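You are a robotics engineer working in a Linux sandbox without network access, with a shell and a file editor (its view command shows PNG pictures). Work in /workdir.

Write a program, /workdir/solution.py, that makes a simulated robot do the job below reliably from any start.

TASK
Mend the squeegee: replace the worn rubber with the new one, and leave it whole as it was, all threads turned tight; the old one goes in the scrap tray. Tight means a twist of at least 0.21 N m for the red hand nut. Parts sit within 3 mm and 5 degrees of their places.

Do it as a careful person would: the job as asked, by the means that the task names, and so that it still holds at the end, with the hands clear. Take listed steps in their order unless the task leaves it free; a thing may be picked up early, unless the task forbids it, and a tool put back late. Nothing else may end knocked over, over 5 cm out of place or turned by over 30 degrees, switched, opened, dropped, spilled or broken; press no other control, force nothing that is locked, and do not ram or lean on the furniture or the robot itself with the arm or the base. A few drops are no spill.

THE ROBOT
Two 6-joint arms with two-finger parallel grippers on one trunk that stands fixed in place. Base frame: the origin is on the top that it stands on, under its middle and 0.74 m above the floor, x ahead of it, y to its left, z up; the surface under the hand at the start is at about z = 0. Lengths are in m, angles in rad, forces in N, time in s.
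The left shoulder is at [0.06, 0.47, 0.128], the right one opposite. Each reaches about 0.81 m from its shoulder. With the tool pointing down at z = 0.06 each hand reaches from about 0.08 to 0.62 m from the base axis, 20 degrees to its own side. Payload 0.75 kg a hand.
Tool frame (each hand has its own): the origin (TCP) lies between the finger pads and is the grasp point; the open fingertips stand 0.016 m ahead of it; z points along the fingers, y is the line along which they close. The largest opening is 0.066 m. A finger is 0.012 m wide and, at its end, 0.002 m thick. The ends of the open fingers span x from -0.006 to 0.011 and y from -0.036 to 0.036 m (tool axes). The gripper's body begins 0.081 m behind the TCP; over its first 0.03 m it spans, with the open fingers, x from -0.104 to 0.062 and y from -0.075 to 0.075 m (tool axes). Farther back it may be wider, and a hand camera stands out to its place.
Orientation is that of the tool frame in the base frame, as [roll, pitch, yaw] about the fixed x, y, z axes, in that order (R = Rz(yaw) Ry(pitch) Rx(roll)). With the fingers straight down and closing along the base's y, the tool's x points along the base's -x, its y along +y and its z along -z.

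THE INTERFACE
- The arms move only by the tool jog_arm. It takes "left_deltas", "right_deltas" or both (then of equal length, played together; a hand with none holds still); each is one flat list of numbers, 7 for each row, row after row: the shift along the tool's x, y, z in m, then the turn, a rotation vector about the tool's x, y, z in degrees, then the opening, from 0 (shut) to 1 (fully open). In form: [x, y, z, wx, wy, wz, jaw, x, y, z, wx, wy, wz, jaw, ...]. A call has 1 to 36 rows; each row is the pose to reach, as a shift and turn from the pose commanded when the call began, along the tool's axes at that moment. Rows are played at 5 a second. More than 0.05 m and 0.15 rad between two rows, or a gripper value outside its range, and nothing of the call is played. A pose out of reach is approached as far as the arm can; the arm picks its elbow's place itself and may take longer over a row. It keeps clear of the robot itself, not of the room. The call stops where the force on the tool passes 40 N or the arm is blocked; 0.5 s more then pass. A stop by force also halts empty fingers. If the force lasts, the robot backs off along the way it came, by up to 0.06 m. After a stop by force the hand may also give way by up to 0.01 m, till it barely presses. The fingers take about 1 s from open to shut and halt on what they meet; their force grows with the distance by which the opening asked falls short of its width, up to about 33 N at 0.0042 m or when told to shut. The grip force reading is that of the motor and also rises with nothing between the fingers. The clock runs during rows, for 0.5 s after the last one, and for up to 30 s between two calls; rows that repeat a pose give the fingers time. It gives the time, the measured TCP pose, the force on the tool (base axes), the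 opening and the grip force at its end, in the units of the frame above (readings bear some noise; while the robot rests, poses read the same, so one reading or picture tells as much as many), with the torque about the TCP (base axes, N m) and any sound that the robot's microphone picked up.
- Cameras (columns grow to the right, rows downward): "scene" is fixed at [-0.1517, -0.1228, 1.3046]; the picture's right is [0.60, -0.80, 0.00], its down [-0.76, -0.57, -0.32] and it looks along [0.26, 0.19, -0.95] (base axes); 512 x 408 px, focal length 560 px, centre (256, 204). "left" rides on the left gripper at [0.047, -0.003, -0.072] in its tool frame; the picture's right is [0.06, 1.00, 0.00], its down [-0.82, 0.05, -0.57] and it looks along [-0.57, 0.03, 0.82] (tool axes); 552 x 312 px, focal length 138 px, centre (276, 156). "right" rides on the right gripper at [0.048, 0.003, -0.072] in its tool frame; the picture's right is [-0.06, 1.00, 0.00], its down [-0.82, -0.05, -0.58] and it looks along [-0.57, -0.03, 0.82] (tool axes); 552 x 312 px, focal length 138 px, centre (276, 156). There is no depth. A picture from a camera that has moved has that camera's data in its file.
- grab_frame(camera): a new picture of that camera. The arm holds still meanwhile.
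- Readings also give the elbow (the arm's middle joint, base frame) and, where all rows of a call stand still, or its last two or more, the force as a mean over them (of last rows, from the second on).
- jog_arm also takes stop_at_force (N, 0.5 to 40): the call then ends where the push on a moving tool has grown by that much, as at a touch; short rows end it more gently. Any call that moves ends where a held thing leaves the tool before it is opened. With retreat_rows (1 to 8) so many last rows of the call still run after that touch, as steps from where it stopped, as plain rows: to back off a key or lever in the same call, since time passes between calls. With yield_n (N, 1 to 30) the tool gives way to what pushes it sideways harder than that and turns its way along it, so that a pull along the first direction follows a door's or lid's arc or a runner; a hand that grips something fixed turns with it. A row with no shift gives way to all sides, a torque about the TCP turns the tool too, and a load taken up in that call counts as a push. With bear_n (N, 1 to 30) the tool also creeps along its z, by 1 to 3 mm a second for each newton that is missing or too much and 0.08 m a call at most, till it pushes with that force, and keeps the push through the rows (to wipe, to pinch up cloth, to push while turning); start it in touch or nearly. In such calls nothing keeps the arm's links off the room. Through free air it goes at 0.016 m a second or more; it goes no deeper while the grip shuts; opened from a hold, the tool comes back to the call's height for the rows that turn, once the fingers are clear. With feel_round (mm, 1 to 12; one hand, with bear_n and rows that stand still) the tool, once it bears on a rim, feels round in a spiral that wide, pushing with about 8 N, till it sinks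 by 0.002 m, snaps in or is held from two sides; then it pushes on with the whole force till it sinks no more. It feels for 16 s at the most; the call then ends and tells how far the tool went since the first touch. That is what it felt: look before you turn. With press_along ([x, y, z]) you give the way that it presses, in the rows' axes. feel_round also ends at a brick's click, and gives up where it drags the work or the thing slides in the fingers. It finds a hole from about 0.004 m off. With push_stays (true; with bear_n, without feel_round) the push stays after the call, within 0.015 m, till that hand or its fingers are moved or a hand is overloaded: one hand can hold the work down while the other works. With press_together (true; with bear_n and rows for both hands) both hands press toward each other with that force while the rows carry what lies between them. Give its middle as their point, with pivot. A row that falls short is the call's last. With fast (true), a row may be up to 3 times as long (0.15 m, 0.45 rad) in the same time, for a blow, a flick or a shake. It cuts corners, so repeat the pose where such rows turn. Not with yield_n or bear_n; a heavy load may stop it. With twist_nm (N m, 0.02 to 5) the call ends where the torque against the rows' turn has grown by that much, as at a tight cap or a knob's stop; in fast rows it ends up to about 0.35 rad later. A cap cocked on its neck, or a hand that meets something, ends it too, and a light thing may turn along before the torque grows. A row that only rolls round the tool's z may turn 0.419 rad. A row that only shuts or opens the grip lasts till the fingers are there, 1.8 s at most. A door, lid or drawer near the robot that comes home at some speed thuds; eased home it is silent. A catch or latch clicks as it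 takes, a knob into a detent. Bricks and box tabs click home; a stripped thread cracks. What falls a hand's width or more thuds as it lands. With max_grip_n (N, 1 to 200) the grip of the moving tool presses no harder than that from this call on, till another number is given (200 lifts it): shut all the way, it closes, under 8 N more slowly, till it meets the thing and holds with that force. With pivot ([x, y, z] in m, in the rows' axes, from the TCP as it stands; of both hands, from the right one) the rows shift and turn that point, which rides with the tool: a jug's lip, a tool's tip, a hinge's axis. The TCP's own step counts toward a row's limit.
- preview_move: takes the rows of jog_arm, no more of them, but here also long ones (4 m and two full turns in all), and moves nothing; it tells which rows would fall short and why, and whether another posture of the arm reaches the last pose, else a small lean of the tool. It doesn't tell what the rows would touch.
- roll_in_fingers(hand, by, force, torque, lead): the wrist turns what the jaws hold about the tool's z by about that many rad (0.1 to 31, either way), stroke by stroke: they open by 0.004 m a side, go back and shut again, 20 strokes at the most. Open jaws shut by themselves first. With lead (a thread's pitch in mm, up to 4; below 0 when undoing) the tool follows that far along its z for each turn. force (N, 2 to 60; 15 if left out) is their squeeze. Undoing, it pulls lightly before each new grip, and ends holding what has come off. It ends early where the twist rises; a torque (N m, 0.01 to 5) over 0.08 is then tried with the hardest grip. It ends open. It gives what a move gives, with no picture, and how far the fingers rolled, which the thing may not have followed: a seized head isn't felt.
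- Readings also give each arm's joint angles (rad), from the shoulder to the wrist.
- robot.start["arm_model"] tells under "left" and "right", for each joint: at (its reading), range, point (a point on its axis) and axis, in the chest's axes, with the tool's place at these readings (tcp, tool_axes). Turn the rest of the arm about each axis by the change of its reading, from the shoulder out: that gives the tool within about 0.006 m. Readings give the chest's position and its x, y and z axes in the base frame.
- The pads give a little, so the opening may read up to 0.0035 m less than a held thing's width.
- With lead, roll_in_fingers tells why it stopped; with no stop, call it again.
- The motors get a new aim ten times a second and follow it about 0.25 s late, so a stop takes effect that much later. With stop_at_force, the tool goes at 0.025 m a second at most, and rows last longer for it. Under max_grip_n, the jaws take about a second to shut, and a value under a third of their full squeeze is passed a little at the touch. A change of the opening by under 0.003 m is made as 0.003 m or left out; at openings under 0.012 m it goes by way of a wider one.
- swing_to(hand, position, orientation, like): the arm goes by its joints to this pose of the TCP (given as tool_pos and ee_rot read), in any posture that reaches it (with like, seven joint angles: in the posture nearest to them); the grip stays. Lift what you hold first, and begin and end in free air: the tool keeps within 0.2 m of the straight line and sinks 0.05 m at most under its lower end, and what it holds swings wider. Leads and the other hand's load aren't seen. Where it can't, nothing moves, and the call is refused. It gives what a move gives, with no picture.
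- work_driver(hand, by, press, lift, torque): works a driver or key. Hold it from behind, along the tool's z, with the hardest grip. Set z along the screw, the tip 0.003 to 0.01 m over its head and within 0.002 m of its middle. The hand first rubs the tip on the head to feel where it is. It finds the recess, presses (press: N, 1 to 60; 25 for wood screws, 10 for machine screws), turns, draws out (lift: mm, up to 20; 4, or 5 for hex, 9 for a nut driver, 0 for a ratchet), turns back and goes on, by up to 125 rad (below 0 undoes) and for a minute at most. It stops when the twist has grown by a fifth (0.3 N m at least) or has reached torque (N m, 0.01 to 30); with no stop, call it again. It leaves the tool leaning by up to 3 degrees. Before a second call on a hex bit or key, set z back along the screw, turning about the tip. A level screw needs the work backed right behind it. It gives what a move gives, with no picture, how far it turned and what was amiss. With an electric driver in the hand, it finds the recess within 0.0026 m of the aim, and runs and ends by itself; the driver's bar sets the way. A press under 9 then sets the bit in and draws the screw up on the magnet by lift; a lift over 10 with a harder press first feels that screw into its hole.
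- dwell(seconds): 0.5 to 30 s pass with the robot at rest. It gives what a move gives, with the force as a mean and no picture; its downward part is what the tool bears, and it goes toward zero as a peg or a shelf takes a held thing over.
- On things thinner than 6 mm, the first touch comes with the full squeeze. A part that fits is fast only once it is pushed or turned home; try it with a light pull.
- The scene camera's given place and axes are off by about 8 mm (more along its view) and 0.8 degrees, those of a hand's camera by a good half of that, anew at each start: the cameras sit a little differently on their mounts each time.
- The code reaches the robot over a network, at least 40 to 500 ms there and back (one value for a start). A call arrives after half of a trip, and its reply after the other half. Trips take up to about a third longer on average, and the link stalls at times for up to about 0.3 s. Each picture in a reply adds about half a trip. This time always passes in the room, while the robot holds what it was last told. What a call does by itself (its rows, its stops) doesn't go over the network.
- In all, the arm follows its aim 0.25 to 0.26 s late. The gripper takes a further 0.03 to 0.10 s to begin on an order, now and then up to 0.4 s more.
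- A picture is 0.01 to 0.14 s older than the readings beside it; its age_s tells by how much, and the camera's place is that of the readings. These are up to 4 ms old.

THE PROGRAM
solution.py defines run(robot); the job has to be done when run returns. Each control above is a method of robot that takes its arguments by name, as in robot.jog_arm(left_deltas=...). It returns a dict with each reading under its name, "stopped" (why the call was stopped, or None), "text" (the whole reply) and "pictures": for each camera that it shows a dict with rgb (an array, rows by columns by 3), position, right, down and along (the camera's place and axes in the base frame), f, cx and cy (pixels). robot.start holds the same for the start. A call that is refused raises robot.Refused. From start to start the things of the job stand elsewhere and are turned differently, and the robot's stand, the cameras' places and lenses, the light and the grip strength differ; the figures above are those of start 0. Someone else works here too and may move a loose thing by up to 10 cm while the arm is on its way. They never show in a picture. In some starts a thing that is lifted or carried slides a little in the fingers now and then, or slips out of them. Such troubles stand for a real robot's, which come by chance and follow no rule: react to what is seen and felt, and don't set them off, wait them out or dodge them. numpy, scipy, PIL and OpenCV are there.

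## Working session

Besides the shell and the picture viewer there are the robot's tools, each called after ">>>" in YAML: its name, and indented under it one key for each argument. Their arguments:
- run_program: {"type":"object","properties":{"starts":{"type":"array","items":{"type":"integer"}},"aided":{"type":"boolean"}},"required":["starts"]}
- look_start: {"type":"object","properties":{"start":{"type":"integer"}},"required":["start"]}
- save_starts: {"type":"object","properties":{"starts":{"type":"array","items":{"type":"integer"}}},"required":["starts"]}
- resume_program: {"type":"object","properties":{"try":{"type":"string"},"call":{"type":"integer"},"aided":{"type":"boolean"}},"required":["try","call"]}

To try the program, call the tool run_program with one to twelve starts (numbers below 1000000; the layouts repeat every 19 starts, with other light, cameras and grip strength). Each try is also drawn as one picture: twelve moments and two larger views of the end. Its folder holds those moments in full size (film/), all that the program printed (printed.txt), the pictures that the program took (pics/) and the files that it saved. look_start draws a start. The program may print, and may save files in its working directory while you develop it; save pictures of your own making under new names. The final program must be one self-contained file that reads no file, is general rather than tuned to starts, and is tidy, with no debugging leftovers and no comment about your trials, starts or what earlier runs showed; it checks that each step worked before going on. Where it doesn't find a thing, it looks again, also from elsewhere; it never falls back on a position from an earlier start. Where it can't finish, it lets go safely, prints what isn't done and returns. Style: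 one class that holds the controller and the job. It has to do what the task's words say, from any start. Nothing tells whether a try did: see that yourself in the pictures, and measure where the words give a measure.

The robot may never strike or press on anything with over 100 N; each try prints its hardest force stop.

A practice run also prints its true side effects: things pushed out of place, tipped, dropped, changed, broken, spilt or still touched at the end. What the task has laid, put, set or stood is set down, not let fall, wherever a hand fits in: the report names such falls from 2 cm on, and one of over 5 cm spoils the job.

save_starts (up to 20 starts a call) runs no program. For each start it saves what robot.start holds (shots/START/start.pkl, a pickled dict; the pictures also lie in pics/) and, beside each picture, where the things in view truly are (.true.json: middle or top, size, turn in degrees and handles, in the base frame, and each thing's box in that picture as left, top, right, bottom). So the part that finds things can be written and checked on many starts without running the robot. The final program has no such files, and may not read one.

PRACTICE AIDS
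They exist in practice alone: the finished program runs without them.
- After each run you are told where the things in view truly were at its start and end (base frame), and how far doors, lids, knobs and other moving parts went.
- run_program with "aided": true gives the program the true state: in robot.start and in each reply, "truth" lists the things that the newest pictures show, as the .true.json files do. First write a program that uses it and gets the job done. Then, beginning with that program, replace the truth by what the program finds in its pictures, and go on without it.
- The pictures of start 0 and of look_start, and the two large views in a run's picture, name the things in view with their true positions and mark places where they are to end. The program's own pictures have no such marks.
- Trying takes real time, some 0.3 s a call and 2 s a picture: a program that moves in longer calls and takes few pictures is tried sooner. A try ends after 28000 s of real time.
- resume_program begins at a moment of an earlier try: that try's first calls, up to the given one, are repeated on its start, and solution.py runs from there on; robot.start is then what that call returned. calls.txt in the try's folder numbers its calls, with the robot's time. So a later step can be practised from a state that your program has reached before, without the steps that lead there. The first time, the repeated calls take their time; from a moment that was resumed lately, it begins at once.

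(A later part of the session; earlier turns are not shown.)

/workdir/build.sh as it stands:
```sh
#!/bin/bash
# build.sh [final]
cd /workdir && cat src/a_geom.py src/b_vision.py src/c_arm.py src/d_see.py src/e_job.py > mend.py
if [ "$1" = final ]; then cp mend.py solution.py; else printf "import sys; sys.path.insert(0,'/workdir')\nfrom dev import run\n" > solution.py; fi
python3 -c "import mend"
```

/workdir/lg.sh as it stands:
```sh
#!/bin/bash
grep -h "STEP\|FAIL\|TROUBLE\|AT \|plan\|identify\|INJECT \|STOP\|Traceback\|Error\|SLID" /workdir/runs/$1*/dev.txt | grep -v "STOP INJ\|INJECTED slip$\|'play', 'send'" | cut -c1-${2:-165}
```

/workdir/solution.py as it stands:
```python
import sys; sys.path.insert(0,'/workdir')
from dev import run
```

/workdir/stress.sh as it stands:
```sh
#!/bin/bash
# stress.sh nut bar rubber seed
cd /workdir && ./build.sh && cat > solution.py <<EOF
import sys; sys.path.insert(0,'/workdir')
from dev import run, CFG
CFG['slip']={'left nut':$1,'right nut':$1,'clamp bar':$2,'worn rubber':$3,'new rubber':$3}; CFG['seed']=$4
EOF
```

>>> run_program:
  starts: [102,104,105,106,107,110,111,112,113,116,118,119]
  aided: true

```text
start 102: the program ran to its end; ended at 1008 s after 648 calls; force stops 0; side effects: none; picture: runs/032_start102/film.png
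truly, at the start (base frame, m): new rubber middle [0.174, -0.112, 0.005], turned -84.0 degrees; clamp bar middle [0.28, -0.1, 0.035], turned -90.0 degrees; red hand nut middle [0.28, -0.045, 0.049], turned -90.0 degrees; red hand nut middle [0.28, -0.155, 0.049], turned -90.0 degrees; worn rubber middle [0.268, -0.1, 0.025], turned -90.0 degrees; scrap tray top [0.198, 0.174, 0.004], turned -95.0 degrees; leaflet middle [0.511, -0.057, 0.133], turned -100.0 degrees; scrap tray middle [0.198, 0.174, 0.015], turned -95.0 degrees; squeegee handle middle [0.31, -0.1, 0.032], turned -90.0 degrees
truly, at the end (base frame, m): new rubber middle [0.269, -0.098, 0.024], turned -90.0 degrees; clamp bar middle [0.28, -0.099, 0.035], turned -91.0 degrees; red hand nut middle [0.281, -0.044, 0.049], turned 77.0 degrees; red hand nut middle [0.279, -0.154, 0.049], turned 94.0 degrees; worn rubber middle [0.198, 0.174, 0.009], turned 85.0 degrees; scrap tray top [0.198, 0.174, 0.004], turned -95.0 degrees; scrap tray middle [0.198, 0.174, 0.015], turned -95.0 degrees; squeegee handle middle [0.31, -0.099, 0.032], turned -91.0 degrees; leaflet middle [0.511, -0.057, 0.133], turned -100.0 degrees
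The squeegee is mended.
injected {} twists ['0.44', '0.45'] slips 0

start 104: the program ran to its end; ended at 1302 s after 684 calls; force stops 0; side effects: none; picture: runs/032_start104/film.png
truly, at the start (base frame, m): new rubber middle [0.361, -0.394, 0.005], turned -21.0 degrees; clamp bar middle [0.28, -0.1, 0.035], turned -90.0 degrees; red hand nut middle [0.28, -0.045, 0.049], turned -90.0 degrees; red hand nut middle [0.28, -0.155, 0.049], turned -90.0 degrees; worn rubber middle [0.268, -0.1, 0.025], turned -90.0 degrees; scrap tray top [0.173, 0.181, 0.004], turned -87.0 degrees; squeegee handle middle [0.31, -0.1, 0.032], turned -90.0 degrees; leaflet middle [0.539, -0.075, 0.133], turned -77.0 degrees; scrap tray middle [0.173, 0.181, 0.015], turned -87.0 degrees
truly, at the end (base frame, m): new rubber middle [0.268, -0.099, 0.024], turned -91.0 degrees; clamp bar middle [0.28, -0.098, 0.035], turned -91.0 degrees; red hand nut middle [0.281, -0.044, 0.049], turned 82.0 degrees; red hand nut middle [0.28, -0.154, 0.049], turned 86.0 degrees; worn rubber middle [0.174, 0.182, 0.009], turned 94.0 degrees; scrap tray top [0.173, 0.181, 0.004], turned -87.0 degrees; scrap tray middle [0.173, 0.181, 0.015], turned -87.0 degrees; squeegee handle middle [0.31, -0.099, 0.032], turned -91.0 degrees; leaflet middle [0.539, -0.075, 0.133], turned -77.0 degrees
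The squeegee is mended.
injected {} twists ['0.49', '0.46'] slips 0

start 105: the program ran to its end; ended at 1111 s after 733 calls; force stops 0; side effects: none; picture: runs/032_start105/film.png
truly, at the start (base frame, m): new rubber middle [0.151, -0.163, 0.005], turned -101.0 degrees; clamp bar middle [0.28, 0.0, 0.035], turned -90.0 degrees; red hand nut middle [0.28, 0.055, 0.049], turned -90.0 degrees; red hand nut middle [0.28, -0.055, 0.049], turned -90.0 degrees; worn rubber middle [0.268, 0.0, 0.025], turned -90.0 degrees; scrap tray top [0.217, 0.304, 0.004], turned -105.0 degrees; squeegee handle middle [0.31, 0.0, 0.032], turned -90.0 degrees; scrap tray middle [0.217, 0.304, 0.015], turned -105.0 degrees; leaflet middle [0.573, 0.03, 0.133], turned -94.0 degrees
truly, at the end (base frame, m): new rubber middle [0.268, 0.001, 0.024], turned -91.0 degrees; clamp bar middle [0.281, -0.001, 0.035], turned -91.0 degrees; red hand nut middle [0.281, 0.055, 0.049], turned 11.0 degrees; red hand nut middle [0.279, -0.055, 0.049], turned 180.0 degrees; worn rubber middle [0.217, 0.303, 0.009], turned -105.0 degrees; scrap tray top [0.218, 0.304, 0.004], turned -105.0 degrees; scrap tray middle [0.218, 0.304, 0.015], turned -105.0 degrees; squeegee handle middle [0.31, 0.0, 0.032], turned -91.0 degrees
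The squeegee is mended.
injected {} twists ['0.47', '0.51'] slips 0

start 106: the program ran to its end; ended at 1277 s after 664 calls; force stops 0; side effects: none; picture: runs/032_start106/film.png
truly, at the start (base frame, m): new rubber middle [0.191, -0.219, 0.005], turned -125.0 degrees; clamp bar middle [0.28, 0.1, 0.035], turned -90.0 degrees; red hand nut middle [0.28, 0.155, 0.049], turned -90.0 degrees; red hand nut middle [0.28, 0.045, 0.049], turned -90.0 degrees; worn rubber middle [0.268, 0.1, 0.025], turned -90.0 degrees; scrap tray top [0.322, 0.396, 0.004], turned -76.0 degrees; squeegee handle middle [0.31, 0.1, 0.032], turned -90.0 degrees; scrap tray middle [0.322, 0.396, 0.015], turned -76.0 degrees; leaflet middle [0.578, 0.0, 0.133], turned -75.0 degrees
truly, at the end (base frame, m): new rubber middle [0.268, 0.1, 0.024], turned -90.0 degrees; clamp bar middle [0.282, 0.1, 0.035], turned -90.0 degrees; red hand nut middle [0.281, 0.154, 0.049], turned 11.0 degrees; red hand nut middle [0.28, 0.044, 0.049], turned -52.0 degrees; worn rubber middle [0.321, 0.395, 0.009], turned -76.0 degrees; scrap tray top [0.323, 0.396, 0.004], turned -76.0 degrees; scrap tray middle [0.323, 0.396, 0.015], turned -76.0 degrees; squeegee handle middle [0.311, 0.099, 0.032], turned -90.0 degrees
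The squeegee is mended.
injected {} twists ['0.44', '0.41'] slips 0

start 107: the program ran to its end; ended at 1061 s after 665 calls; force stops 0; side effects: none; picture: runs/032_start107/film.png
truly, at the start (base frame, m): new rubber middle [0.164, -0.279, 0.005], turned -180.0 degrees; clamp bar middle [0.28, -0.1, 0.035], turned -90.0 degrees; red hand nut middle [0.28, -0.045, 0.049], turned -90.0 degrees; red hand nut middle [0.28, -0.155, 0.049], turned -90.0 degrees; worn rubber middle [0.268, -0.1, 0.025], turned -90.0 degrees; scrap tray top [0.35, 0.194, 0.004], turned -96.0 degrees; scrap tray middle [0.35, 0.194, 0.015], turned -96.0 degrees; squeegee handle middle [0.31, -0.1, 0.032], turned -90.0 degrees; leaflet middle [0.571, -0.05, 0.133], turned -102.0 degrees; blue ink tub middle [0.73, -0.56, 0.04], turned -78.0 degrees
truly, at the end (base frame, m): new rubber middle [0.269, -0.1, 0.024], turned -90.0 degrees; clamp bar middle [0.281, -0.1, 0.035], turned -90.0 degrees; red hand nut middle [0.281, -0.046, 0.049], turned 73.0 degrees; red hand nut middle [0.28, -0.156, 0.049], turned 76.0 degrees; worn rubber middle [0.353, 0.192, 0.009], turned 84.0 degrees; scrap tray top [0.351, 0.193, 0.004], turned -96.0 degrees; scrap tray middle [0.351, 0.193, 0.015], turned -96.0 degrees; squeegee handle middle [0.31, -0.101, 0.032], turned -90.0 degrees
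The squeegee is mended.
injected {} twists ['0.38', '0.40'] slips 0

start 110: the program ran to its end; ended at 1024 s after 626 calls; force stops 0; side effects: none; picture: runs/032_start110/film.png
truly, at the start (base frame, m): new rubber middle [0.394, -0.336, 0.005], turned -22.0 degrees; clamp bar middle [0.28, 0.0, 0.035], turned -90.0 degrees; red hand nut middle [0.28, 0.055, 0.049], turned -90.0 degrees; red hand nut middle [0.28, -0.055, 0.049], turned -90.0 degrees; worn rubber middle [0.268, 0.0, 0.025], turned -90.0 degrees; scrap tray top [0.257, 0.283, 0.004], turned -72.0 degrees; squeegee handle middle [0.31, 0.0, 0.032], turned -90.0 degrees; leaflet middle [0.538, 0.103, 0.133], turned -70.0 degrees; scrap tray middle [0.257, 0.283, 0.015], turned -72.0 degrees
truly, at the end (base frame, m): new rubber middle [0.269, 0.002, 0.024], turned -91.0 degrees; clamp bar middle [0.28, 0.002, 0.035], turned -91.0 degrees; red hand nut middle [0.281, 0.056, 0.049], turned -21.0 degrees; red hand nut middle [0.279, -0.054, 0.049], turned 91.0 degrees; worn rubber middle [0.257, 0.283, 0.009], turned -72.0 degrees; scrap tray top [0.257, 0.283, 0.004], turned -72.0 degrees; scrap tray middle [0.257, 0.283, 0.015], turned -72.0 degrees; leaflet middle [0.538, 0.103, 0.133], turned -70.0 degrees; squeegee handle middle [0.31, 0.001, 0.032], turned -91.0 degrees
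The squeegee is mended.
injected {} twists ['0.39', '0.44'] slips 0

start 111: the program ran to its end; ended at 1087 s after 607 calls; force stops 0; side effects: none; picture: runs/032_start111/film.png
truly, at the start (base frame, m): new rubber middle [0.223, -0.274, 0.005], turned -132.0 degrees; clamp bar middle [0.23, 0.05, 0.035], turned -90.0 degrees; red hand nut middle [0.23, 0.105, 0.049], turned -90.0 degrees; red hand nut middle [0.23, -0.005, 0.049], turned -90.0 degrees; worn rubber middle [0.218, 0.05, 0.025], turned -90.0 degrees; scrap tray top [0.253, 0.386, 0.004], turned -116.0 degrees; leaflet middle [0.503, -0.042, 0.133], turned -106.0 degrees; squeegee handle middle [0.26, 0.05, 0.032], turned -90.0 degrees; scrap tray middle [0.253, 0.386, 0.015], turned -116.0 degrees
truly, at the end (base frame, m): new rubber middle [0.219, 0.05, 0.024], turned -91.0 degrees; clamp bar middle [0.231, 0.05, 0.035], turned -91.0 degrees; red hand nut middle [0.23, 0.105, 0.049], turned 91.0 degrees; red hand nut middle [0.229, -0.005, 0.049], turned 146.0 degrees; worn rubber middle [0.253, 0.387, 0.009], turned 64.0 degrees; scrap tray top [0.253, 0.386, 0.004], turned -116.0 degrees; scrap tray middle [0.253, 0.386, 0.015], turned -116.0 degrees; squeegee handle middle [0.26, 0.049, 0.032], turned -91.0 degrees; leaflet middle [0.503, -0.042, 0.133], turned -106.0 degrees; blue ink tub middle [0.68, -0.41, 0.04], turned -78.0 degrees; yellow ink tub middle [0.65, -0.54, 0.04], turned -110.0 degrees
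The squeegee is mended.
injected {} twists ['0.40', '0.38'] slips 0

start 112: the program ran to its end; ended at 1020 s after 619 calls; force stops 0; side effects: none; picture: runs/032_start112/film.png
truly, at the start (base frame, m): new rubber middle [0.36, -0.32, 0.005], turned -8.0 degrees; clamp bar middle [0.23, -0.05, 0.035], turned -90.0 degrees; red hand nut middle [0.23, 0.005, 0.049], turned -90.0 degrees; red hand nut middle [0.23, -0.105, 0.049], turned -90.0 degrees; worn rubber middle [0.218, -0.05, 0.025], turned -90.0 degrees; scrap tray top [0.266, 0.261, 0.004], turned -84.0 degrees; leaflet middle [0.528, 0.029, 0.133], turned -88.0 degrees; squeegee handle middle [0.26, -0.05, 0.032], turned -90.0 degrees; scrap tray middle [0.266, 0.261, 0.015], turned -84.0 degrees
truly, at the end (base frame, m): new rubber middle [0.219, -0.049, 0.024], turned -91.0 degrees; clamp bar middle [0.23, -0.048, 0.035], turned -90.0 degrees; red hand nut middle [0.231, 0.006, 0.049], turned -33.0 degrees; red hand nut middle [0.23, -0.104, 0.049], turned -54.0 degrees; worn rubber middle [0.266, 0.26, 0.009], turned -84.0 degrees; scrap tray middle [0.267, 0.26, 0.015], turned -84.0 degrees; squeegee handle middle [0.26, -0.049, 0.032], turned -91.0 degrees
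The squeegee is mended.
injected {} twists ['0.41', '0.41'] slips 0

start 113: the program ran to its end; ended at 1056 s after 634 calls; force stops 0; side effects: none; picture: runs/032_start113/film.png
truly, at the start (base frame, m): new rubber middle [0.18, -0.298, 0.005], turned -119.0 degrees; clamp bar middle [0.28, 0.0, 0.035], turned -90.0 degrees; red hand nut middle [0.28, 0.055, 0.049], turned -90.0 degrees; red hand nut middle [0.28, -0.055, 0.049], turned -90.0 degrees; worn rubber middle [0.268, 0.0, 0.025], turned -90.0 degrees; scrap tray top [0.262, 0.316, 0.004], turned -112.0 degrees; squeegee handle middle [0.31, 0.0, 0.032], turned -90.0 degrees; scrap tray middle [0.262, 0.316, 0.015], turned -112.0 degrees; leaflet middle [0.588, -0.031, 0.133], turned -105.0 degrees
truly, at the end (base frame, m): new rubber middle [0.267, 0.0, 0.024], turned -91.0 degrees; clamp bar middle [0.281, 0.0, 0.035], turned -91.0 degrees; red hand nut middle [0.281, 0.055, 0.049], turned -89.0 degrees; red hand nut middle [0.28, -0.055, 0.049], turned 74.0 degrees; worn rubber middle [0.262, 0.316, 0.009], turned -112.0 degrees; scrap tray top [0.261, 0.317, 0.004], turned -112.0 degrees; scrap tray middle [0.261, 0.317, 0.015], turned -112.0 degrees; squeegee handle middle [0.31, 0.0, 0.032], turned -90.0 degrees
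The squeegee is mended.
injected {} twists ['0.41', '0.43'] slips 0

start 116: the program ran to its end; ended at 1186 s after 632 calls; force stops 0; side effects: none; picture: runs/032_start116/film.png
truly, at the start (base frame, m): new rubber middle [0.106, -0.129, 0.005], turned -21.0 degrees; clamp bar middle [0.28, 0.1, 0.035], turned -90.0 degrees; red hand nut middle [0.28, 0.155, 0.049], turned -90.0 degrees; red hand nut middle [0.28, 0.045, 0.049], turned -90.0 degrees; worn rubber middle [0.268, 0.1, 0.025], turned -90.0 degrees; scrap tray top [0.299, 0.376, 0.004], turned -89.0 degrees; scrap tray middle [0.299, 0.376, 0.015], turned -89.0 degrees; squeegee handle middle [0.31, 0.1, 0.032], turned -90.0 degrees; yellow ink tub middle [0.7, -0.49, 0.04], turned -110.0 degrees; blue ink tub middle [0.73, -0.36, 0.04], turned -78.0 degrees; leaflet middle [0.596, 0.042, 0.133], turned -98.0 degrees
truly, at the end (base frame, m): new rubber middle [0.268, 0.102, 0.024], turned -91.0 degrees; clamp bar middle [0.281, 0.101, 0.035], turned -90.0 degrees; red hand nut middle [0.281, 0.156, 0.049], turned -60.0 degrees; red hand nut middle [0.28, 0.046, 0.049], turned -6.0 degrees; worn rubber middle [0.299, 0.375, 0.009], turned -88.0 degrees; scrap tray top [0.299, 0.376, 0.004], turned -89.0 degrees; scrap tray middle [0.299, 0.376, 0.015], turned -89.0 degrees; squeegee handle middle [0.31, 0.101, 0.032], turned -91.0 degrees
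The squeegee is mended.
injected {} twists ['0.44', '0.36'] slips 0

start 118: the program ran to its end; ended at 1027 s after 630 calls; force stops 0; side effects: none; picture: runs/032_start118/film.png
truly, at the start (base frame, m): new rubber middle [0.144, -0.197, 0.005], turned 130.0 degrees; clamp bar middle [0.28, 0.0, 0.035], turned -90.0 degrees; red hand nut middle [0.28, 0.055, 0.049], turned -90.0 degrees; red hand nut middle [0.28, -0.055, 0.049], turned -90.0 degrees; worn rubber middle [0.268, 0.0, 0.025], turned -90.0 degrees; scrap tray top [0.313, 0.307, 0.004], turned -65.0 degrees; squeegee handle middle [0.31, 0.0, 0.032], turned -90.0 degrees; scrap tray middle [0.313, 0.307, 0.015], turned -65.0 degrees; leaflet middle [0.613, 0.049, 0.133], turned -99.0 degrees
truly, at the end (base frame, m): new rubber middle [0.269, 0.002, 0.024], turned -90.0 degrees; clamp bar middle [0.281, 0.001, 0.035], turned -91.0 degrees; red hand nut middle [0.281, 0.056, 0.049], turned 8.0 degrees; red hand nut middle [0.28, -0.054, 0.049], turned 84.0 degrees; worn rubber middle [0.312, 0.305, 0.009], turned -65.0 degrees; scrap tray top [0.311, 0.306, 0.004], turned -65.0 degrees; scrap tray middle [0.311, 0.306, 0.015], turned -65.0 degrees; squeegee handle middle [0.31, 0.001, 0.032], turned -90.0 degrees
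The squeegee is mended.
injected {} twists ['0.40', '0.44'] slips 0

start 119: the program ran to its end; ended at 1149 s after 714 calls; force stops 0; side effects: none; picture: runs/032_start119/film.png
truly, at the start (base frame, m): new rubber middle [0.16, -0.177, 0.005], turned -82.0 degrees; clamp bar middle [0.28, -0.1, 0.035], turned -90.0 degrees; red hand nut middle [0.28, -0.045, 0.049], turned -90.0 degrees; red hand nut middle [0.28, -0.155, 0.049], turned -90.0 degrees; worn rubber middle [0.268, -0.1, 0.025], turned -90.0 degrees; scrap tray top [0.168, 0.184, 0.004], turned -70.0 degrees; squeegee handle middle [0.31, -0.1, 0.032], turned -90.0 degrees; leaflet middle [0.6, -0.079, 0.133], turned -78.0 degrees; scrap tray middle [0.168, 0.184, 0.015], turned -70.0 degrees
truly, at the end (base frame, m): new rubber middle [0.268, -0.098, 0.024], turned -91.0 degrees; clamp bar middle [0.281, -0.098, 0.035], turned -91.0 degrees; red hand nut middle [0.281, -0.044, 0.049], turned -5.0 degrees; red hand nut middle [0.28, -0.154, 0.049], turned 106.0 degrees; worn rubber middle [0.167, 0.186, 0.009], turned 110.0 degrees; scrap tray top [0.168, 0.185, 0.004], turned -70.0 degrees; scrap tray middle [0.168, 0.185, 0.015], turned -70.0 degrees; squeegee handle middle [0.31, -0.099, 0.032], turned -90.0 degrees
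The squeegee is mended.
injected {} twists ['0.42', '0.43'] slips 0
```

```bash
cd /workdir && sed -i "s/most=2/most=1/" dev.py && ./stress.sh 0.35 0.6 0.8 1
```

```text
(no output)
```

>>> run_program:
  starts: [200,201,202,203,204,205]
  aided: true

```text
start 200: the program ran to its end; ended at 1345 s after 833 calls; force stops 0; side effects: none; picture: runs/033_start200/film.png
truly, at the start (base frame, m): new rubber middle [0.151, -0.163, 0.005], turned -101.0 degrees; clamp bar middle [0.28, 0.0, 0.035], turned -90.0 degrees; red hand nut middle [0.28, 0.055, 0.049], turned -90.0 degrees; red hand nut middle [0.28, -0.055, 0.049], turned -90.0 degrees; worn rubber middle [0.268, 0.0, 0.025], turned -90.0 degrees; scrap tray top [0.217, 0.304, 0.004], turned -105.0 degrees; squeegee handle middle [0.31, 0.0, 0.032], turned -90.0 degrees; scrap tray middle [0.217, 0.304, 0.015], turned -105.0 degrees; leaflet middle [0.573, 0.03, 0.133], turned -94.0 degrees
truly, at the end (base frame, m): new rubber middle [0.267, 0.002, 0.024], turned -91.0 degrees; clamp bar middle [0.279, 0.001, 0.035], turned -91.0 degrees; red hand nut middle [0.281, 0.056, 0.049], turned 74.0 degrees; red hand nut middle [0.28, -0.054, 0.049], turned -97.0 degrees; worn rubber middle [0.217, 0.305, 0.009], turned 75.0 degrees; scrap tray top [0.217, 0.304, 0.004], turned -105.0 degrees; scrap tray middle [0.217, 0.304, 0.015], turned -105.0 degrees; squeegee handle middle [0.31, 0.001, 0.032], turned -91.0 degrees
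The squeegee is mended.
injected {'worn rubber': 1, 'new rubber': 1, 'left nut': 1} twists ['0.40', '0.39'] slips 3

start 201: the program ran to its end; ended at 1163 s after 687 calls; force stops 0; side effects: none; picture: runs/033_start201/film.png
truly, at the start (base frame, m): new rubber middle [0.191, -0.219, 0.005], turned -125.0 degrees; clamp bar middle [0.28, 0.1, 0.035], turned -90.0 degrees; red hand nut middle [0.28, 0.155, 0.049], turned -90.0 degrees; red hand nut middle [0.28, 0.045, 0.049], turned -90.0 degrees; worn rubber middle [0.268, 0.1, 0.025], turned -90.0 degrees; scrap tray top [0.322, 0.396, 0.004], turned -76.0 degrees; scrap tray middle [0.322, 0.396, 0.015], turned -76.0 degrees; squeegee handle middle [0.31, 0.1, 0.032], turned -90.0 degrees; leaflet middle [0.578, 0.0, 0.133], turned -75.0 degrees
truly, at the end (base frame, m): new rubber middle [0.268, 0.099, 0.024], turned -90.0 degrees; clamp bar middle [0.28, 0.099, 0.035], turned -90.0 degrees; red hand nut middle [0.28, 0.154, 0.049], turned 4.0 degrees; red hand nut middle [0.28, 0.044, 0.049], turned -69.0 degrees; worn rubber middle [0.324, 0.396, 0.009], turned -76.0 degrees; scrap tray top [0.324, 0.397, 0.004], turned -76.0 degrees; scrap tray middle [0.324, 0.397, 0.015], turned -76.0 degrees; squeegee handle middle [0.31, 0.099, 0.032], turned -90.0 degrees
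The squeegee is mended.
injected {'new rubber': 1} twists ['0.37', '0.48'] slips 1

start 202: the program ran to its end; ended at 1013 s after 425 calls; force stops 0; side effects: none; picture: runs/033_start202/film.png
truly, at the start (base frame, m): new rubber middle [0.164, -0.279, 0.005], turned -180.0 degrees; clamp bar middle [0.28, -0.1, 0.035], turned -90.0 degrees; red hand nut middle [0.28, -0.045, 0.049], turned -90.0 degrees; red hand nut middle [0.28, -0.155, 0.049], turned -90.0 degrees; worn rubber middle [0.268, -0.1, 0.025], turned -90.0 degrees; scrap tray top [0.35, 0.194, 0.004], turned -96.0 degrees; scrap tray middle [0.35, 0.194, 0.015], turned -96.0 degrees; squeegee handle middle [0.31, -0.1, 0.032], turned -90.0 degrees; leaflet middle [0.571, -0.05, 0.133], turned -102.0 degrees
truly, at the end (base frame, m): new rubber middle [0.164, -0.279, 0.005], turned -180.0 degrees; clamp bar middle [0.162, -0.083, 0.006], turned -90.0 degrees; red hand nut middle [0.063, -0.161, 0.008], turned -110.0 degrees; red hand nut middle [0.324, -0.379, 0.008], turned -165.0 degrees; worn rubber middle [0.269, -0.099, 0.025], turned -90.0 degrees; scrap tray top [0.35, 0.194, 0.004], turned -96.0 degrees; scrap tray middle [0.35, 0.194, 0.015], turned -96.0 degrees; squeegee handle middle [0.311, -0.099, 0.032], turned -90.0 degrees
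TROUBLE scrap worn rubber: the worn rubber is out of reach
TROUBLE scrap worn rubber: the worn rubber is out of reach
TROUBLE scrap worn rubber: the worn rubber is out of reach
TROUBLE scrap worn rubber: the worn rubber is out of reach
TROUBLE scrap worn rubber: the worn rubber is out of reach
TROUBLE scrap worn rubber: the worn rubber is out of reach
TROUBLE scrap worn rubber: the worn rubber is out of reach
TROUBLE scrap worn rubber: the worn rubber is out of reach
TROUBLE scrap worn rubber: the worn rubber is out of reach
Not done: scrap worn rubber, put on new rubber, put on clamp bar, put on left nut, put on right nut.
injected {'worn rubber': 1} twists [] slips 1

start 203: the program ran to its end; ended at 822 s after 445 calls; force stops 0; side effects: none; picture: runs/033_start203/film.png
truly, at the start (base frame, m): new rubber middle [0.265, -0.263, 0.005], turned -47.0 degrees; clamp bar middle [0.28, 0.0, 0.035], turned -90.0 degrees; red hand nut middle [0.28, 0.055, 0.049], turned -90.0 degrees; red hand nut middle [0.28, -0.055, 0.049], turned -90.0 degrees; worn rubber middle [0.268, 0.0, 0.025], turned -90.0 degrees; scrap tray top [0.325, 0.341, 0.004], turned -117.0 degrees; squeegee handle middle [0.31, 0.0, 0.032], turned -90.0 degrees; leaflet middle [0.558, -0.124, 0.133], turned -89.0 degrees; scrap tray middle [0.325, 0.341, 0.015], turned -117.0 degrees
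truly, at the end (base frame, m): new rubber middle [0.267, 0.0, 0.025], turned -90.0 degrees; clamp bar middle [0.153, -0.019, 0.006], turned -90.0 degrees; red hand nut middle [0.176, 0.181, 0.008], turned -113.0 degrees; red hand nut middle [0.076, -0.178, 0.008], turned -68.0 degrees; worn rubber middle [0.325, 0.342, 0.009], turned 63.0 degrees; scrap tray top [0.325, 0.341, 0.004], turned -117.0 degrees; scrap tray middle [0.325, 0.341, 0.015], turned -117.0 degrees; leaflet middle [0.558, -0.124, 0.133], turned -89.0 degrees; squeegee handle middle [0.309, 0.0, 0.032], turned -90.0 degrees
TROUBLE put on new rubber: the new rubber is out of reach
TROUBLE put on new rubber: the new rubber is out of reach
TROUBLE put on new rubber: the new rubber is out of reach
TROUBLE put on new rubber: the new rubber is out of reach
TROUBLE put on new rubber: the new rubber is out of reach
TROUBLE put on new rubber: the new rubber is out of reach
TROUBLE put on new rubber: the new rubber is out of reach
TROUBLE put on new rubber: the new rubber is out of reach
TROUBLE put on new rubber: the new rubber is out of reach
Not done: put on new rubber, put on clamp bar, put on left nut, put on right nut.
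injected {'worn rubber': 1, 'new rubber': 1} twists [] slips 2

start 204: the program ran to its end; ended at 892 s after 411 calls; force stops 0; side effects: none; picture: runs/033_start204/film.png
truly, at the start (base frame, m): new rubber middle [0.069, -0.261, 0.005], turned -152.0 degrees; clamp bar middle [0.28, -0.1, 0.035], turned -90.0 degrees; red hand nut middle [0.28, -0.045, 0.049], turned -90.0 degrees; red hand nut middle [0.28, -0.155, 0.049], turned -90.0 degrees; worn rubber middle [0.268, -0.1, 0.025], turned -90.0 degrees; scrap tray top [0.329, 0.204, 0.004], turned -95.0 degrees; squeegee handle middle [0.31, -0.1, 0.032], turned -90.0 degrees; leaflet middle [0.529, -0.081, 0.133], turned -94.0 degrees; scrap tray middle [0.329, 0.204, 0.015], turned -95.0 degrees
truly, at the end (base frame, m): new rubber middle [0.069, -0.261, 0.005], turned -152.0 degrees; clamp bar middle [0.161, -0.023, 0.006], turned -89.0 degrees; red hand nut middle [0.268, -0.321, 0.008], turned -112.0 degrees; red hand nut middle [0.188, -0.301, 0.008], turned -119.0 degrees; worn rubber middle [0.268, -0.099, 0.025], turned -90.0 degrees; scrap tray top [0.329, 0.204, 0.004], turned -95.0 degrees; scrap tray middle [0.329, 0.204, 0.015], turned -95.0 degrees; squeegee handle middle [0.309, -0.1, 0.032], turned -90.0 degrees; leaflet middle [0.529, -0.081, 0.133], turned -94.0 degrees
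TROUBLE scrap worn rubber: the worn rubber is out of reach
TROUBLE scrap worn rubber: the worn rubber is out of reach
TROUBLE scrap worn rubber: the worn rubber is out of reach
TROUBLE scrap worn rubber: the worn rubber is out of reach
TROUBLE scrap worn rubber: the worn rubber is out of reach
TROUBLE scrap worn rubber: the worn rubber is out of reach
TROUBLE scrap worn rubber: the worn rubber is out of reach
TROUBLE scrap worn rubber: the worn rubber is out of reach
TROUBLE scrap worn rubber: the worn rubber is out of reach
Not done: scrap worn rubber, put on new rubber, put on clamp bar, put on left nut, put on right nut.
injected {'worn rubber': 1} twists [] slips 1

start 205: the program ran to its end; ended at 792 s after 433 calls; force stops 0; side effects: none; picture: runs/033_start205/film.png
truly, at the start (base frame, m): new rubber middle [0.394, -0.336, 0.005], turned -22.0 degrees; clamp bar middle [0.28, 0.0, 0.035], turned -90.0 degrees; red hand nut middle [0.28, 0.055, 0.049], turned -90.0 degrees; red hand nut middle [0.28, -0.055, 0.049], turned -90.0 degrees; worn rubber middle [0.268, 0.0, 0.025], turned -90.0 degrees; scrap tray top [0.257, 0.283, 0.004], turned -72.0 degrees; squeegee handle middle [0.31, 0.0, 0.032], turned -90.0 degrees; leaflet middle [0.538, 0.103, 0.133], turned -70.0 degrees; scrap tray middle [0.257, 0.283, 0.015], turned -72.0 degrees
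truly, at the end (base frame, m): new rubber middle [0.267, -0.002, 0.046], turned -90.0 degrees; clamp bar middle [0.166, -0.008, 0.006], turned -92.0 degrees; red hand nut middle [0.117, 0.194, 0.008], turned -110.0 degrees; red hand nut middle [0.186, -0.205, 0.008], turned -143.0 degrees; worn rubber middle [0.259, 0.285, 0.009], turned -73.0 degrees; scrap tray top [0.258, 0.283, 0.004], turned -72.0 degrees; scrap tray middle [0.258, 0.283, 0.015], turned -72.0 degrees; leaflet middle [0.538, 0.103, 0.133], turned -70.0 degrees; squeegee handle middle [0.309, -0.001, 0.032], turned -90.0 degrees
TROUBLE put on new rubber: the new rubber is out of reach
TROUBLE put on new rubber: the new rubber is out of reach
TROUBLE put on new rubber: the new rubber is out of reach
TROUBLE put on new rubber: the new rubber is out of reach
TROUBLE put on new rubber: the new rubber is out of reach
TROUBLE put on new rubber: the new rubber is out of reach
TROUBLE put on new rubber: the new rubber is out of reach
TROUBLE put on new rubber: the new rubber is out of reach
TROUBLE put on new rubber: the new rubber is out of reach
Not done: put on new rubber, put on clamp bar, put on left nut, put on right nut.
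injected {'right nut': 1, 'clamp bar': 1, 'new rubber': 1} twists [] slips 3
```

```bash
cd /workdir && for s in 202 203 204 205; do echo == $s; ./lg.sh 033_start$s 170 | awk '/INJECT (worn|new)/{c=0;p=1} p&&c++<16' | tail -n 16; done
```

```text
== 202
INJECT worn rubber #298 at [269.9 -88.   56.5] width 0.0
TROUBLE scrap worn rubber: the worn rubber slipped out of the fingers
#300 t=570 STEP scrap worn rubber
  #304 v071 l identify tray merit 0.96 (0.97/0.95) fits 2 1s [350.3 196.3  15. ] yaw 174 tilt 0 | true [350. 194.  15.] yaw -6 tilt 0
  AT tray [350.3 196.3  15. ] yaw 174 tilt 0 | true [350. 194.  15.] yaw -6 tilt 0
  #308 v072 r identify worn rubber merit 0.43 (0.72/0.14) fits 11 8s [269.4 -85.1   4.5] yaw -1 tilt 0 | true [269. -99.  25.] yaw 0 tilt 0
  #310 v073 r identify worn rubber merit 0.46 (0.76/0.17) fits 11 6s [269.5 -85.1   4.5] yaw -2 tilt 0 | true [269. -99.  25.] yaw 0 tilt 0
  #312 v074 r identify worn rubber merit 0.70 (0.89/0.50) fits 11 5s [270.4 -85.7   4.5] yaw -1 tilt 0 | true [269. -99.  25.] yaw 0 tilt 0
  AT worn rubber [270.4 -85.7   4.5] yaw -1 tilt 0 | true [269. -99.  25.] yaw 0 tilt 0
  #314 v075 r identify worn rubber merit 0.68 (0.85/0.50) fits 11 5s [269.1 -74.2   4.5] yaw 179 tilt 0 | true [269. -99.  25.] yaw 0 tilt 0
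  AT worn rubber [269.1 -74.2   4.5] yaw 179 tilt 0 | true [269. -99.  25.] yaw 0 tilt 0
  plan worn rubber to [338.8 197.3   4. ] tilt 0 None 3.8s
  plan worn rubber to [180. 200.   0.] tilt 0 None 2.9s
  plan worn rubber to [160.  60.   0.] tilt 0 None 4.0s
  #314 plan SHOVE worn rubber
  #314 t=610 FAIL ['scrap', 'fetch', 'shove', 'shove'] 
== 203
INJECT new rubber #409 at [274.4  -5.5  66.5] width 0.0
TROUBLE put on new rubber: the new rubber slipped out of the fingers
#411 t=635 STEP put_on new rubber
  #414 v091 l identify new rubber merit 0.70 (0.91/0.50) fits 10 4s [277.4 -10.7   4.5] yaw 0 tilt 0 | true [267.   0.  25.] yaw 0 tilt 0
  #418 v092 r identify new rubber merit 0.57 (0.86/0.29) fits 10 8s [276.2 -10.3   4.5] yaw 0 tilt 0 | true [267.   0.  25.] yaw 0 tilt 0
  AT new rubber [276.2 -10.3   4.5] yaw 0 tilt 0 | true [267.   0.  25.] yaw 0 tilt 0
  #420 v093 r identify new rubber merit 0.74 (0.91/0.57) fits 11 4s [276.9  10.5   4.5] yaw -180 tilt 0 | true [267.   0.  25.] yaw 0 tilt 0
  AT new rubber [276.9  10.5   4.5] yaw -180 tilt 0 | true [267.   0.  25.] yaw 0 tilt 0
  plan new rubber to [285.7   0.3  20. ] tilt 0 None 4.9s
  plan new rubber to [ 80. 200.   0.] tilt 0 None 4.7s
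  plan new rubber to [220.  20.   0.] tilt 0 None 4.3s
  #420 plan SHOVE new rubber
  #420 t=663 FAIL ['put_on', 'fetch', 'shove', 'shove'] 
TROUBLE put on new rubber: the new rubber is out of reach
#420 t=663 STEP put_on new rubber
  #423 v094 l identify new rubber merit 0.70 (0.89/0.50) fits 10 4s [276.3 -10.5   4.5] yaw 0 tilt 0 | true [267.   0.  25.] yaw 0 tilt 0
== 204
INJECT worn rubber #280 at [269.5 -89.5  48.3] width 0.0
TROUBLE scrap worn rubber: the worn rubber slipped out of the fingers
#282 t=449 STEP scrap worn rubber
  #286 v068 l identify tray merit 0.97 (0.97/0.97) fits 2 2s [330.8 206.5  15. ] yaw 174 tilt 0 | true [329. 204.  15.] yaw -5 tilt 0
  AT tray [330.8 206.5  15. ] yaw 174 tilt 0 | true [329. 204.  15.] yaw -5 tilt 0
  #290 v069 r identify worn rubber merit 0.65 (0.74/0.68) fits 11 10s [264.3 -97.4  26.1] yaw 0 tilt 1 | true [268. -99.  25.] yaw 0 tilt 0
  #292 v070 r identify worn rubber merit 0.64 (0.86/0.43) fits 15 11s [268.  -89.3   4.5] yaw -0 tilt 0 | true [268. -99.  25.] yaw 0 tilt 0
  AT worn rubber [268.  -89.3   4.5] yaw -0 tilt 0 | true [268. -99.  25.] yaw 0 tilt 0
  #294 v071 r identify worn rubber merit 0.40 (0.64/0.17) fits 11 10s [268.7 -88.7   4.5] yaw -3 tilt 0 | true [268. -99.  25.] yaw 0 tilt 0
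  #296 v072 r identify worn rubber merit 0.37 (0.57/0.29) fits 15 7s [ 263.8 -100.1   45.9] yaw -180 tilt 53 | true [268. -99.  25.] yaw 0 tilt 0
  #298 v073 r identify worn rubber merit 0.57 (0.81/0.33) fits 14 8s [ 271.1 -122.     4.5] yaw 180 tilt 0 | true [268. -99.  25.] yaw 0 tilt 0
  AT worn rubber [ 271.1 -122.     4.5] yaw 180 tilt 0 | true [268. -99.  25.] yaw 0 tilt 0
  plan worn rubber to [319.2 207.4   4. ] tilt 0 None 4.1s
  plan worn rubber to [200. 240.   0.] tilt 0 None 4.3s
  plan worn rubber to [220. -40.   0.] tilt 0 None 4.1s
  #298 plan SHOVE worn rubber
== 205
INJECT new rubber #406 at [269.6  14.   71.8] width 0.0
TROUBLE put on new rubber: the new rubber slipped out of the fingers
#408 t=663 STEP put_on new rubber
  #412 v090 l identify new rubber merit 0.51 (0.84/0.29) fits 13 10s [265.3   4.3  45.6] yaw -1 tilt 2 | true [267.  -2.  46.] yaw 0 tilt 21
  #414 v091 l identify new rubber merit 0.69 (0.88/0.50) fits 15 9s [268.9  18.    4.5] yaw -1 tilt 0 | true [267.  -2.  46.] yaw 0 tilt 21
  AT new rubber [268.9  18.    4.5] yaw -1 tilt 0 | true [267.  -2.  46.] yaw 0 tilt 21
  #416 v092 l identify new rubber merit 0.70 (0.90/0.50) fits 15 7s [270.3  18.2   4.5] yaw -1 tilt 0 | true [267.  -2.  46.] yaw 0 tilt 21
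  AT new rubber [270.3  18.2   4.5] yaw -1 tilt 0 | true [267.  -2.  46.] yaw 0 tilt 21
  plan new rubber to [279.6   5.1  20. ] tilt 0 None 2.5s
  plan new rubber to [ 60. 180.   0.] tilt 0 None 2.3s
  plan new rubber to [120.  60.   0.] tilt 0 None 3.1s
  #416 plan SHOVE new rubber
  #416 t=684 FAIL ['put_on', 'fetch', 'shove', 'shove'] 
TROUBLE put on new rubber: the new rubber is out of reach
#416 t=684 STEP put_on new rubber
  #418 v093 l identify new rubber merit 0.65 (0.90/0.40) fits 13 5s [271.1  18.1   4.5] yaw -1 tilt 0 | true [267.  -2.  46.] yaw 0 tilt 21
```

```bash
cd /workdir && cat tmp/t3.py; cat replay.py; python3 replay.py 1.2 2 033_start205:90:raw 033_start205:91:raw 033_start202:72:raw 033_start203:91:raw
```

```text
from replay import *
import time
def D(run,k):
    m=load(run,k); m.__class__=Dev; m.robot.n=m.n; m.robot.truth=m.truth; m.k=k; m.j=0; m.failed=getattr(m,'failed',[]); return m
if __name__=='__main__':
  for run,k,name in [('023_start10',66,'worn rubber'),('023_start10',70,'worn rubber'),('023_start7',67,'worn rubber'),('023_start7',70,'worn rubber'),('023_start13',32,'left nut'),('023_start13',34,'left nut'),('026',3,'left nut'),('026',2,'left nut'),('026',1,'left nut')]:
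    m=D(run,k); m.at.pop(name,None); m.lost.pop(name,None)
    if run.endswith('t7'): m.at.pop('tray',None); m.adopt(m.identify(m.view,'tray',flat(.2,.6)))
    r=m.identify(m.view,name,flat(.2,.6))
    if r.merit>.6:
        m.adopt(r); goal=m.at['tray']@flat(.012,0,.004) if 'rubber' in name else m.at['handle']@lifted(SEATS[name],.007)
        if 'rubber' in name: print(m.in_tray(name))
        for spot in chain([goal],m.stopovers(name,goal)):
            a,g=m.plan(name,spot)
            if a: break
import sys,glob; sys.path.insert(0,'/workdir')
from dev import *
def load(run,k):
    d=glob.glob('/workdir/runs/%s*'%run)[0] if '/' not in run else run
    st=pickle.load(open('%s/s%03d.pkl'%(d,k),'rb')); m=Mender.__new__(Mender); m.__dict__.update(st)
    for a in m.arms:
        if a.blind is not None: a.blind=np.unpackbits(a.blind).reshape(312,552).astype(np.float32)
    m.arm=m.arms[m.arm]; m.robot=SimpleNamespace(start={'chest position':st['chest']})
    m.view=dict(m.view,rgb=m.view['rgb'].astype(np.float32),blind=m.arm.blind); m.snap=lambda:m.view
    return m
def sheet(ims,out,cols=2,labels=None):
    ims=list(ims)
    for i,l in zip(ims,labels or []): cv2.putText(i,l,(4,i.shape[0]-6),0,.55,(255,0,255),1,cv2.LINE_AA)
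    while len(ims)%cols: ims.append(ims[0]*0)
    cv2.imwrite(out,np.vstack([np.hstack(ims[i:i+cols]) for i in range(0,len(ims),cols)]))
if __name__=='__main__':
    ims=[];labels=[]; sc=float(sys.argv[1]); cols=int(sys.argv[2])
    for a in sys.argv[3:]:
        run,k,*name=a.split(':'); m=load(run,int(k)); g={}
        if name and name[0]=='raw': ims.append(draw(m.view,None,sc)); labels.append(a); continue
        if name:
            n=[x for x in SHAPES if x.startswith(name[0])][0]; c=search(m.view,n,0); print(n,[(T[:2,3]*1000,np.degrees(heading(T)).round()) for T in c]); g={n:c[0]} if c else {}
        r=m.match(m.view,({m.held:SLIDE} if m.held else {})|{n:leeway(4,3) for n in g},g); print(a,m.n,{n:(round(float(r.share[n]),2),round(float(r.sure[n]),2)) for n in r.share if r.share[n]})
        ims.append(draw(m.view,r.found,sc)); labels.append(a)
    sheet(ims,'/workdir/tmp/v.png',cols,labels)
```

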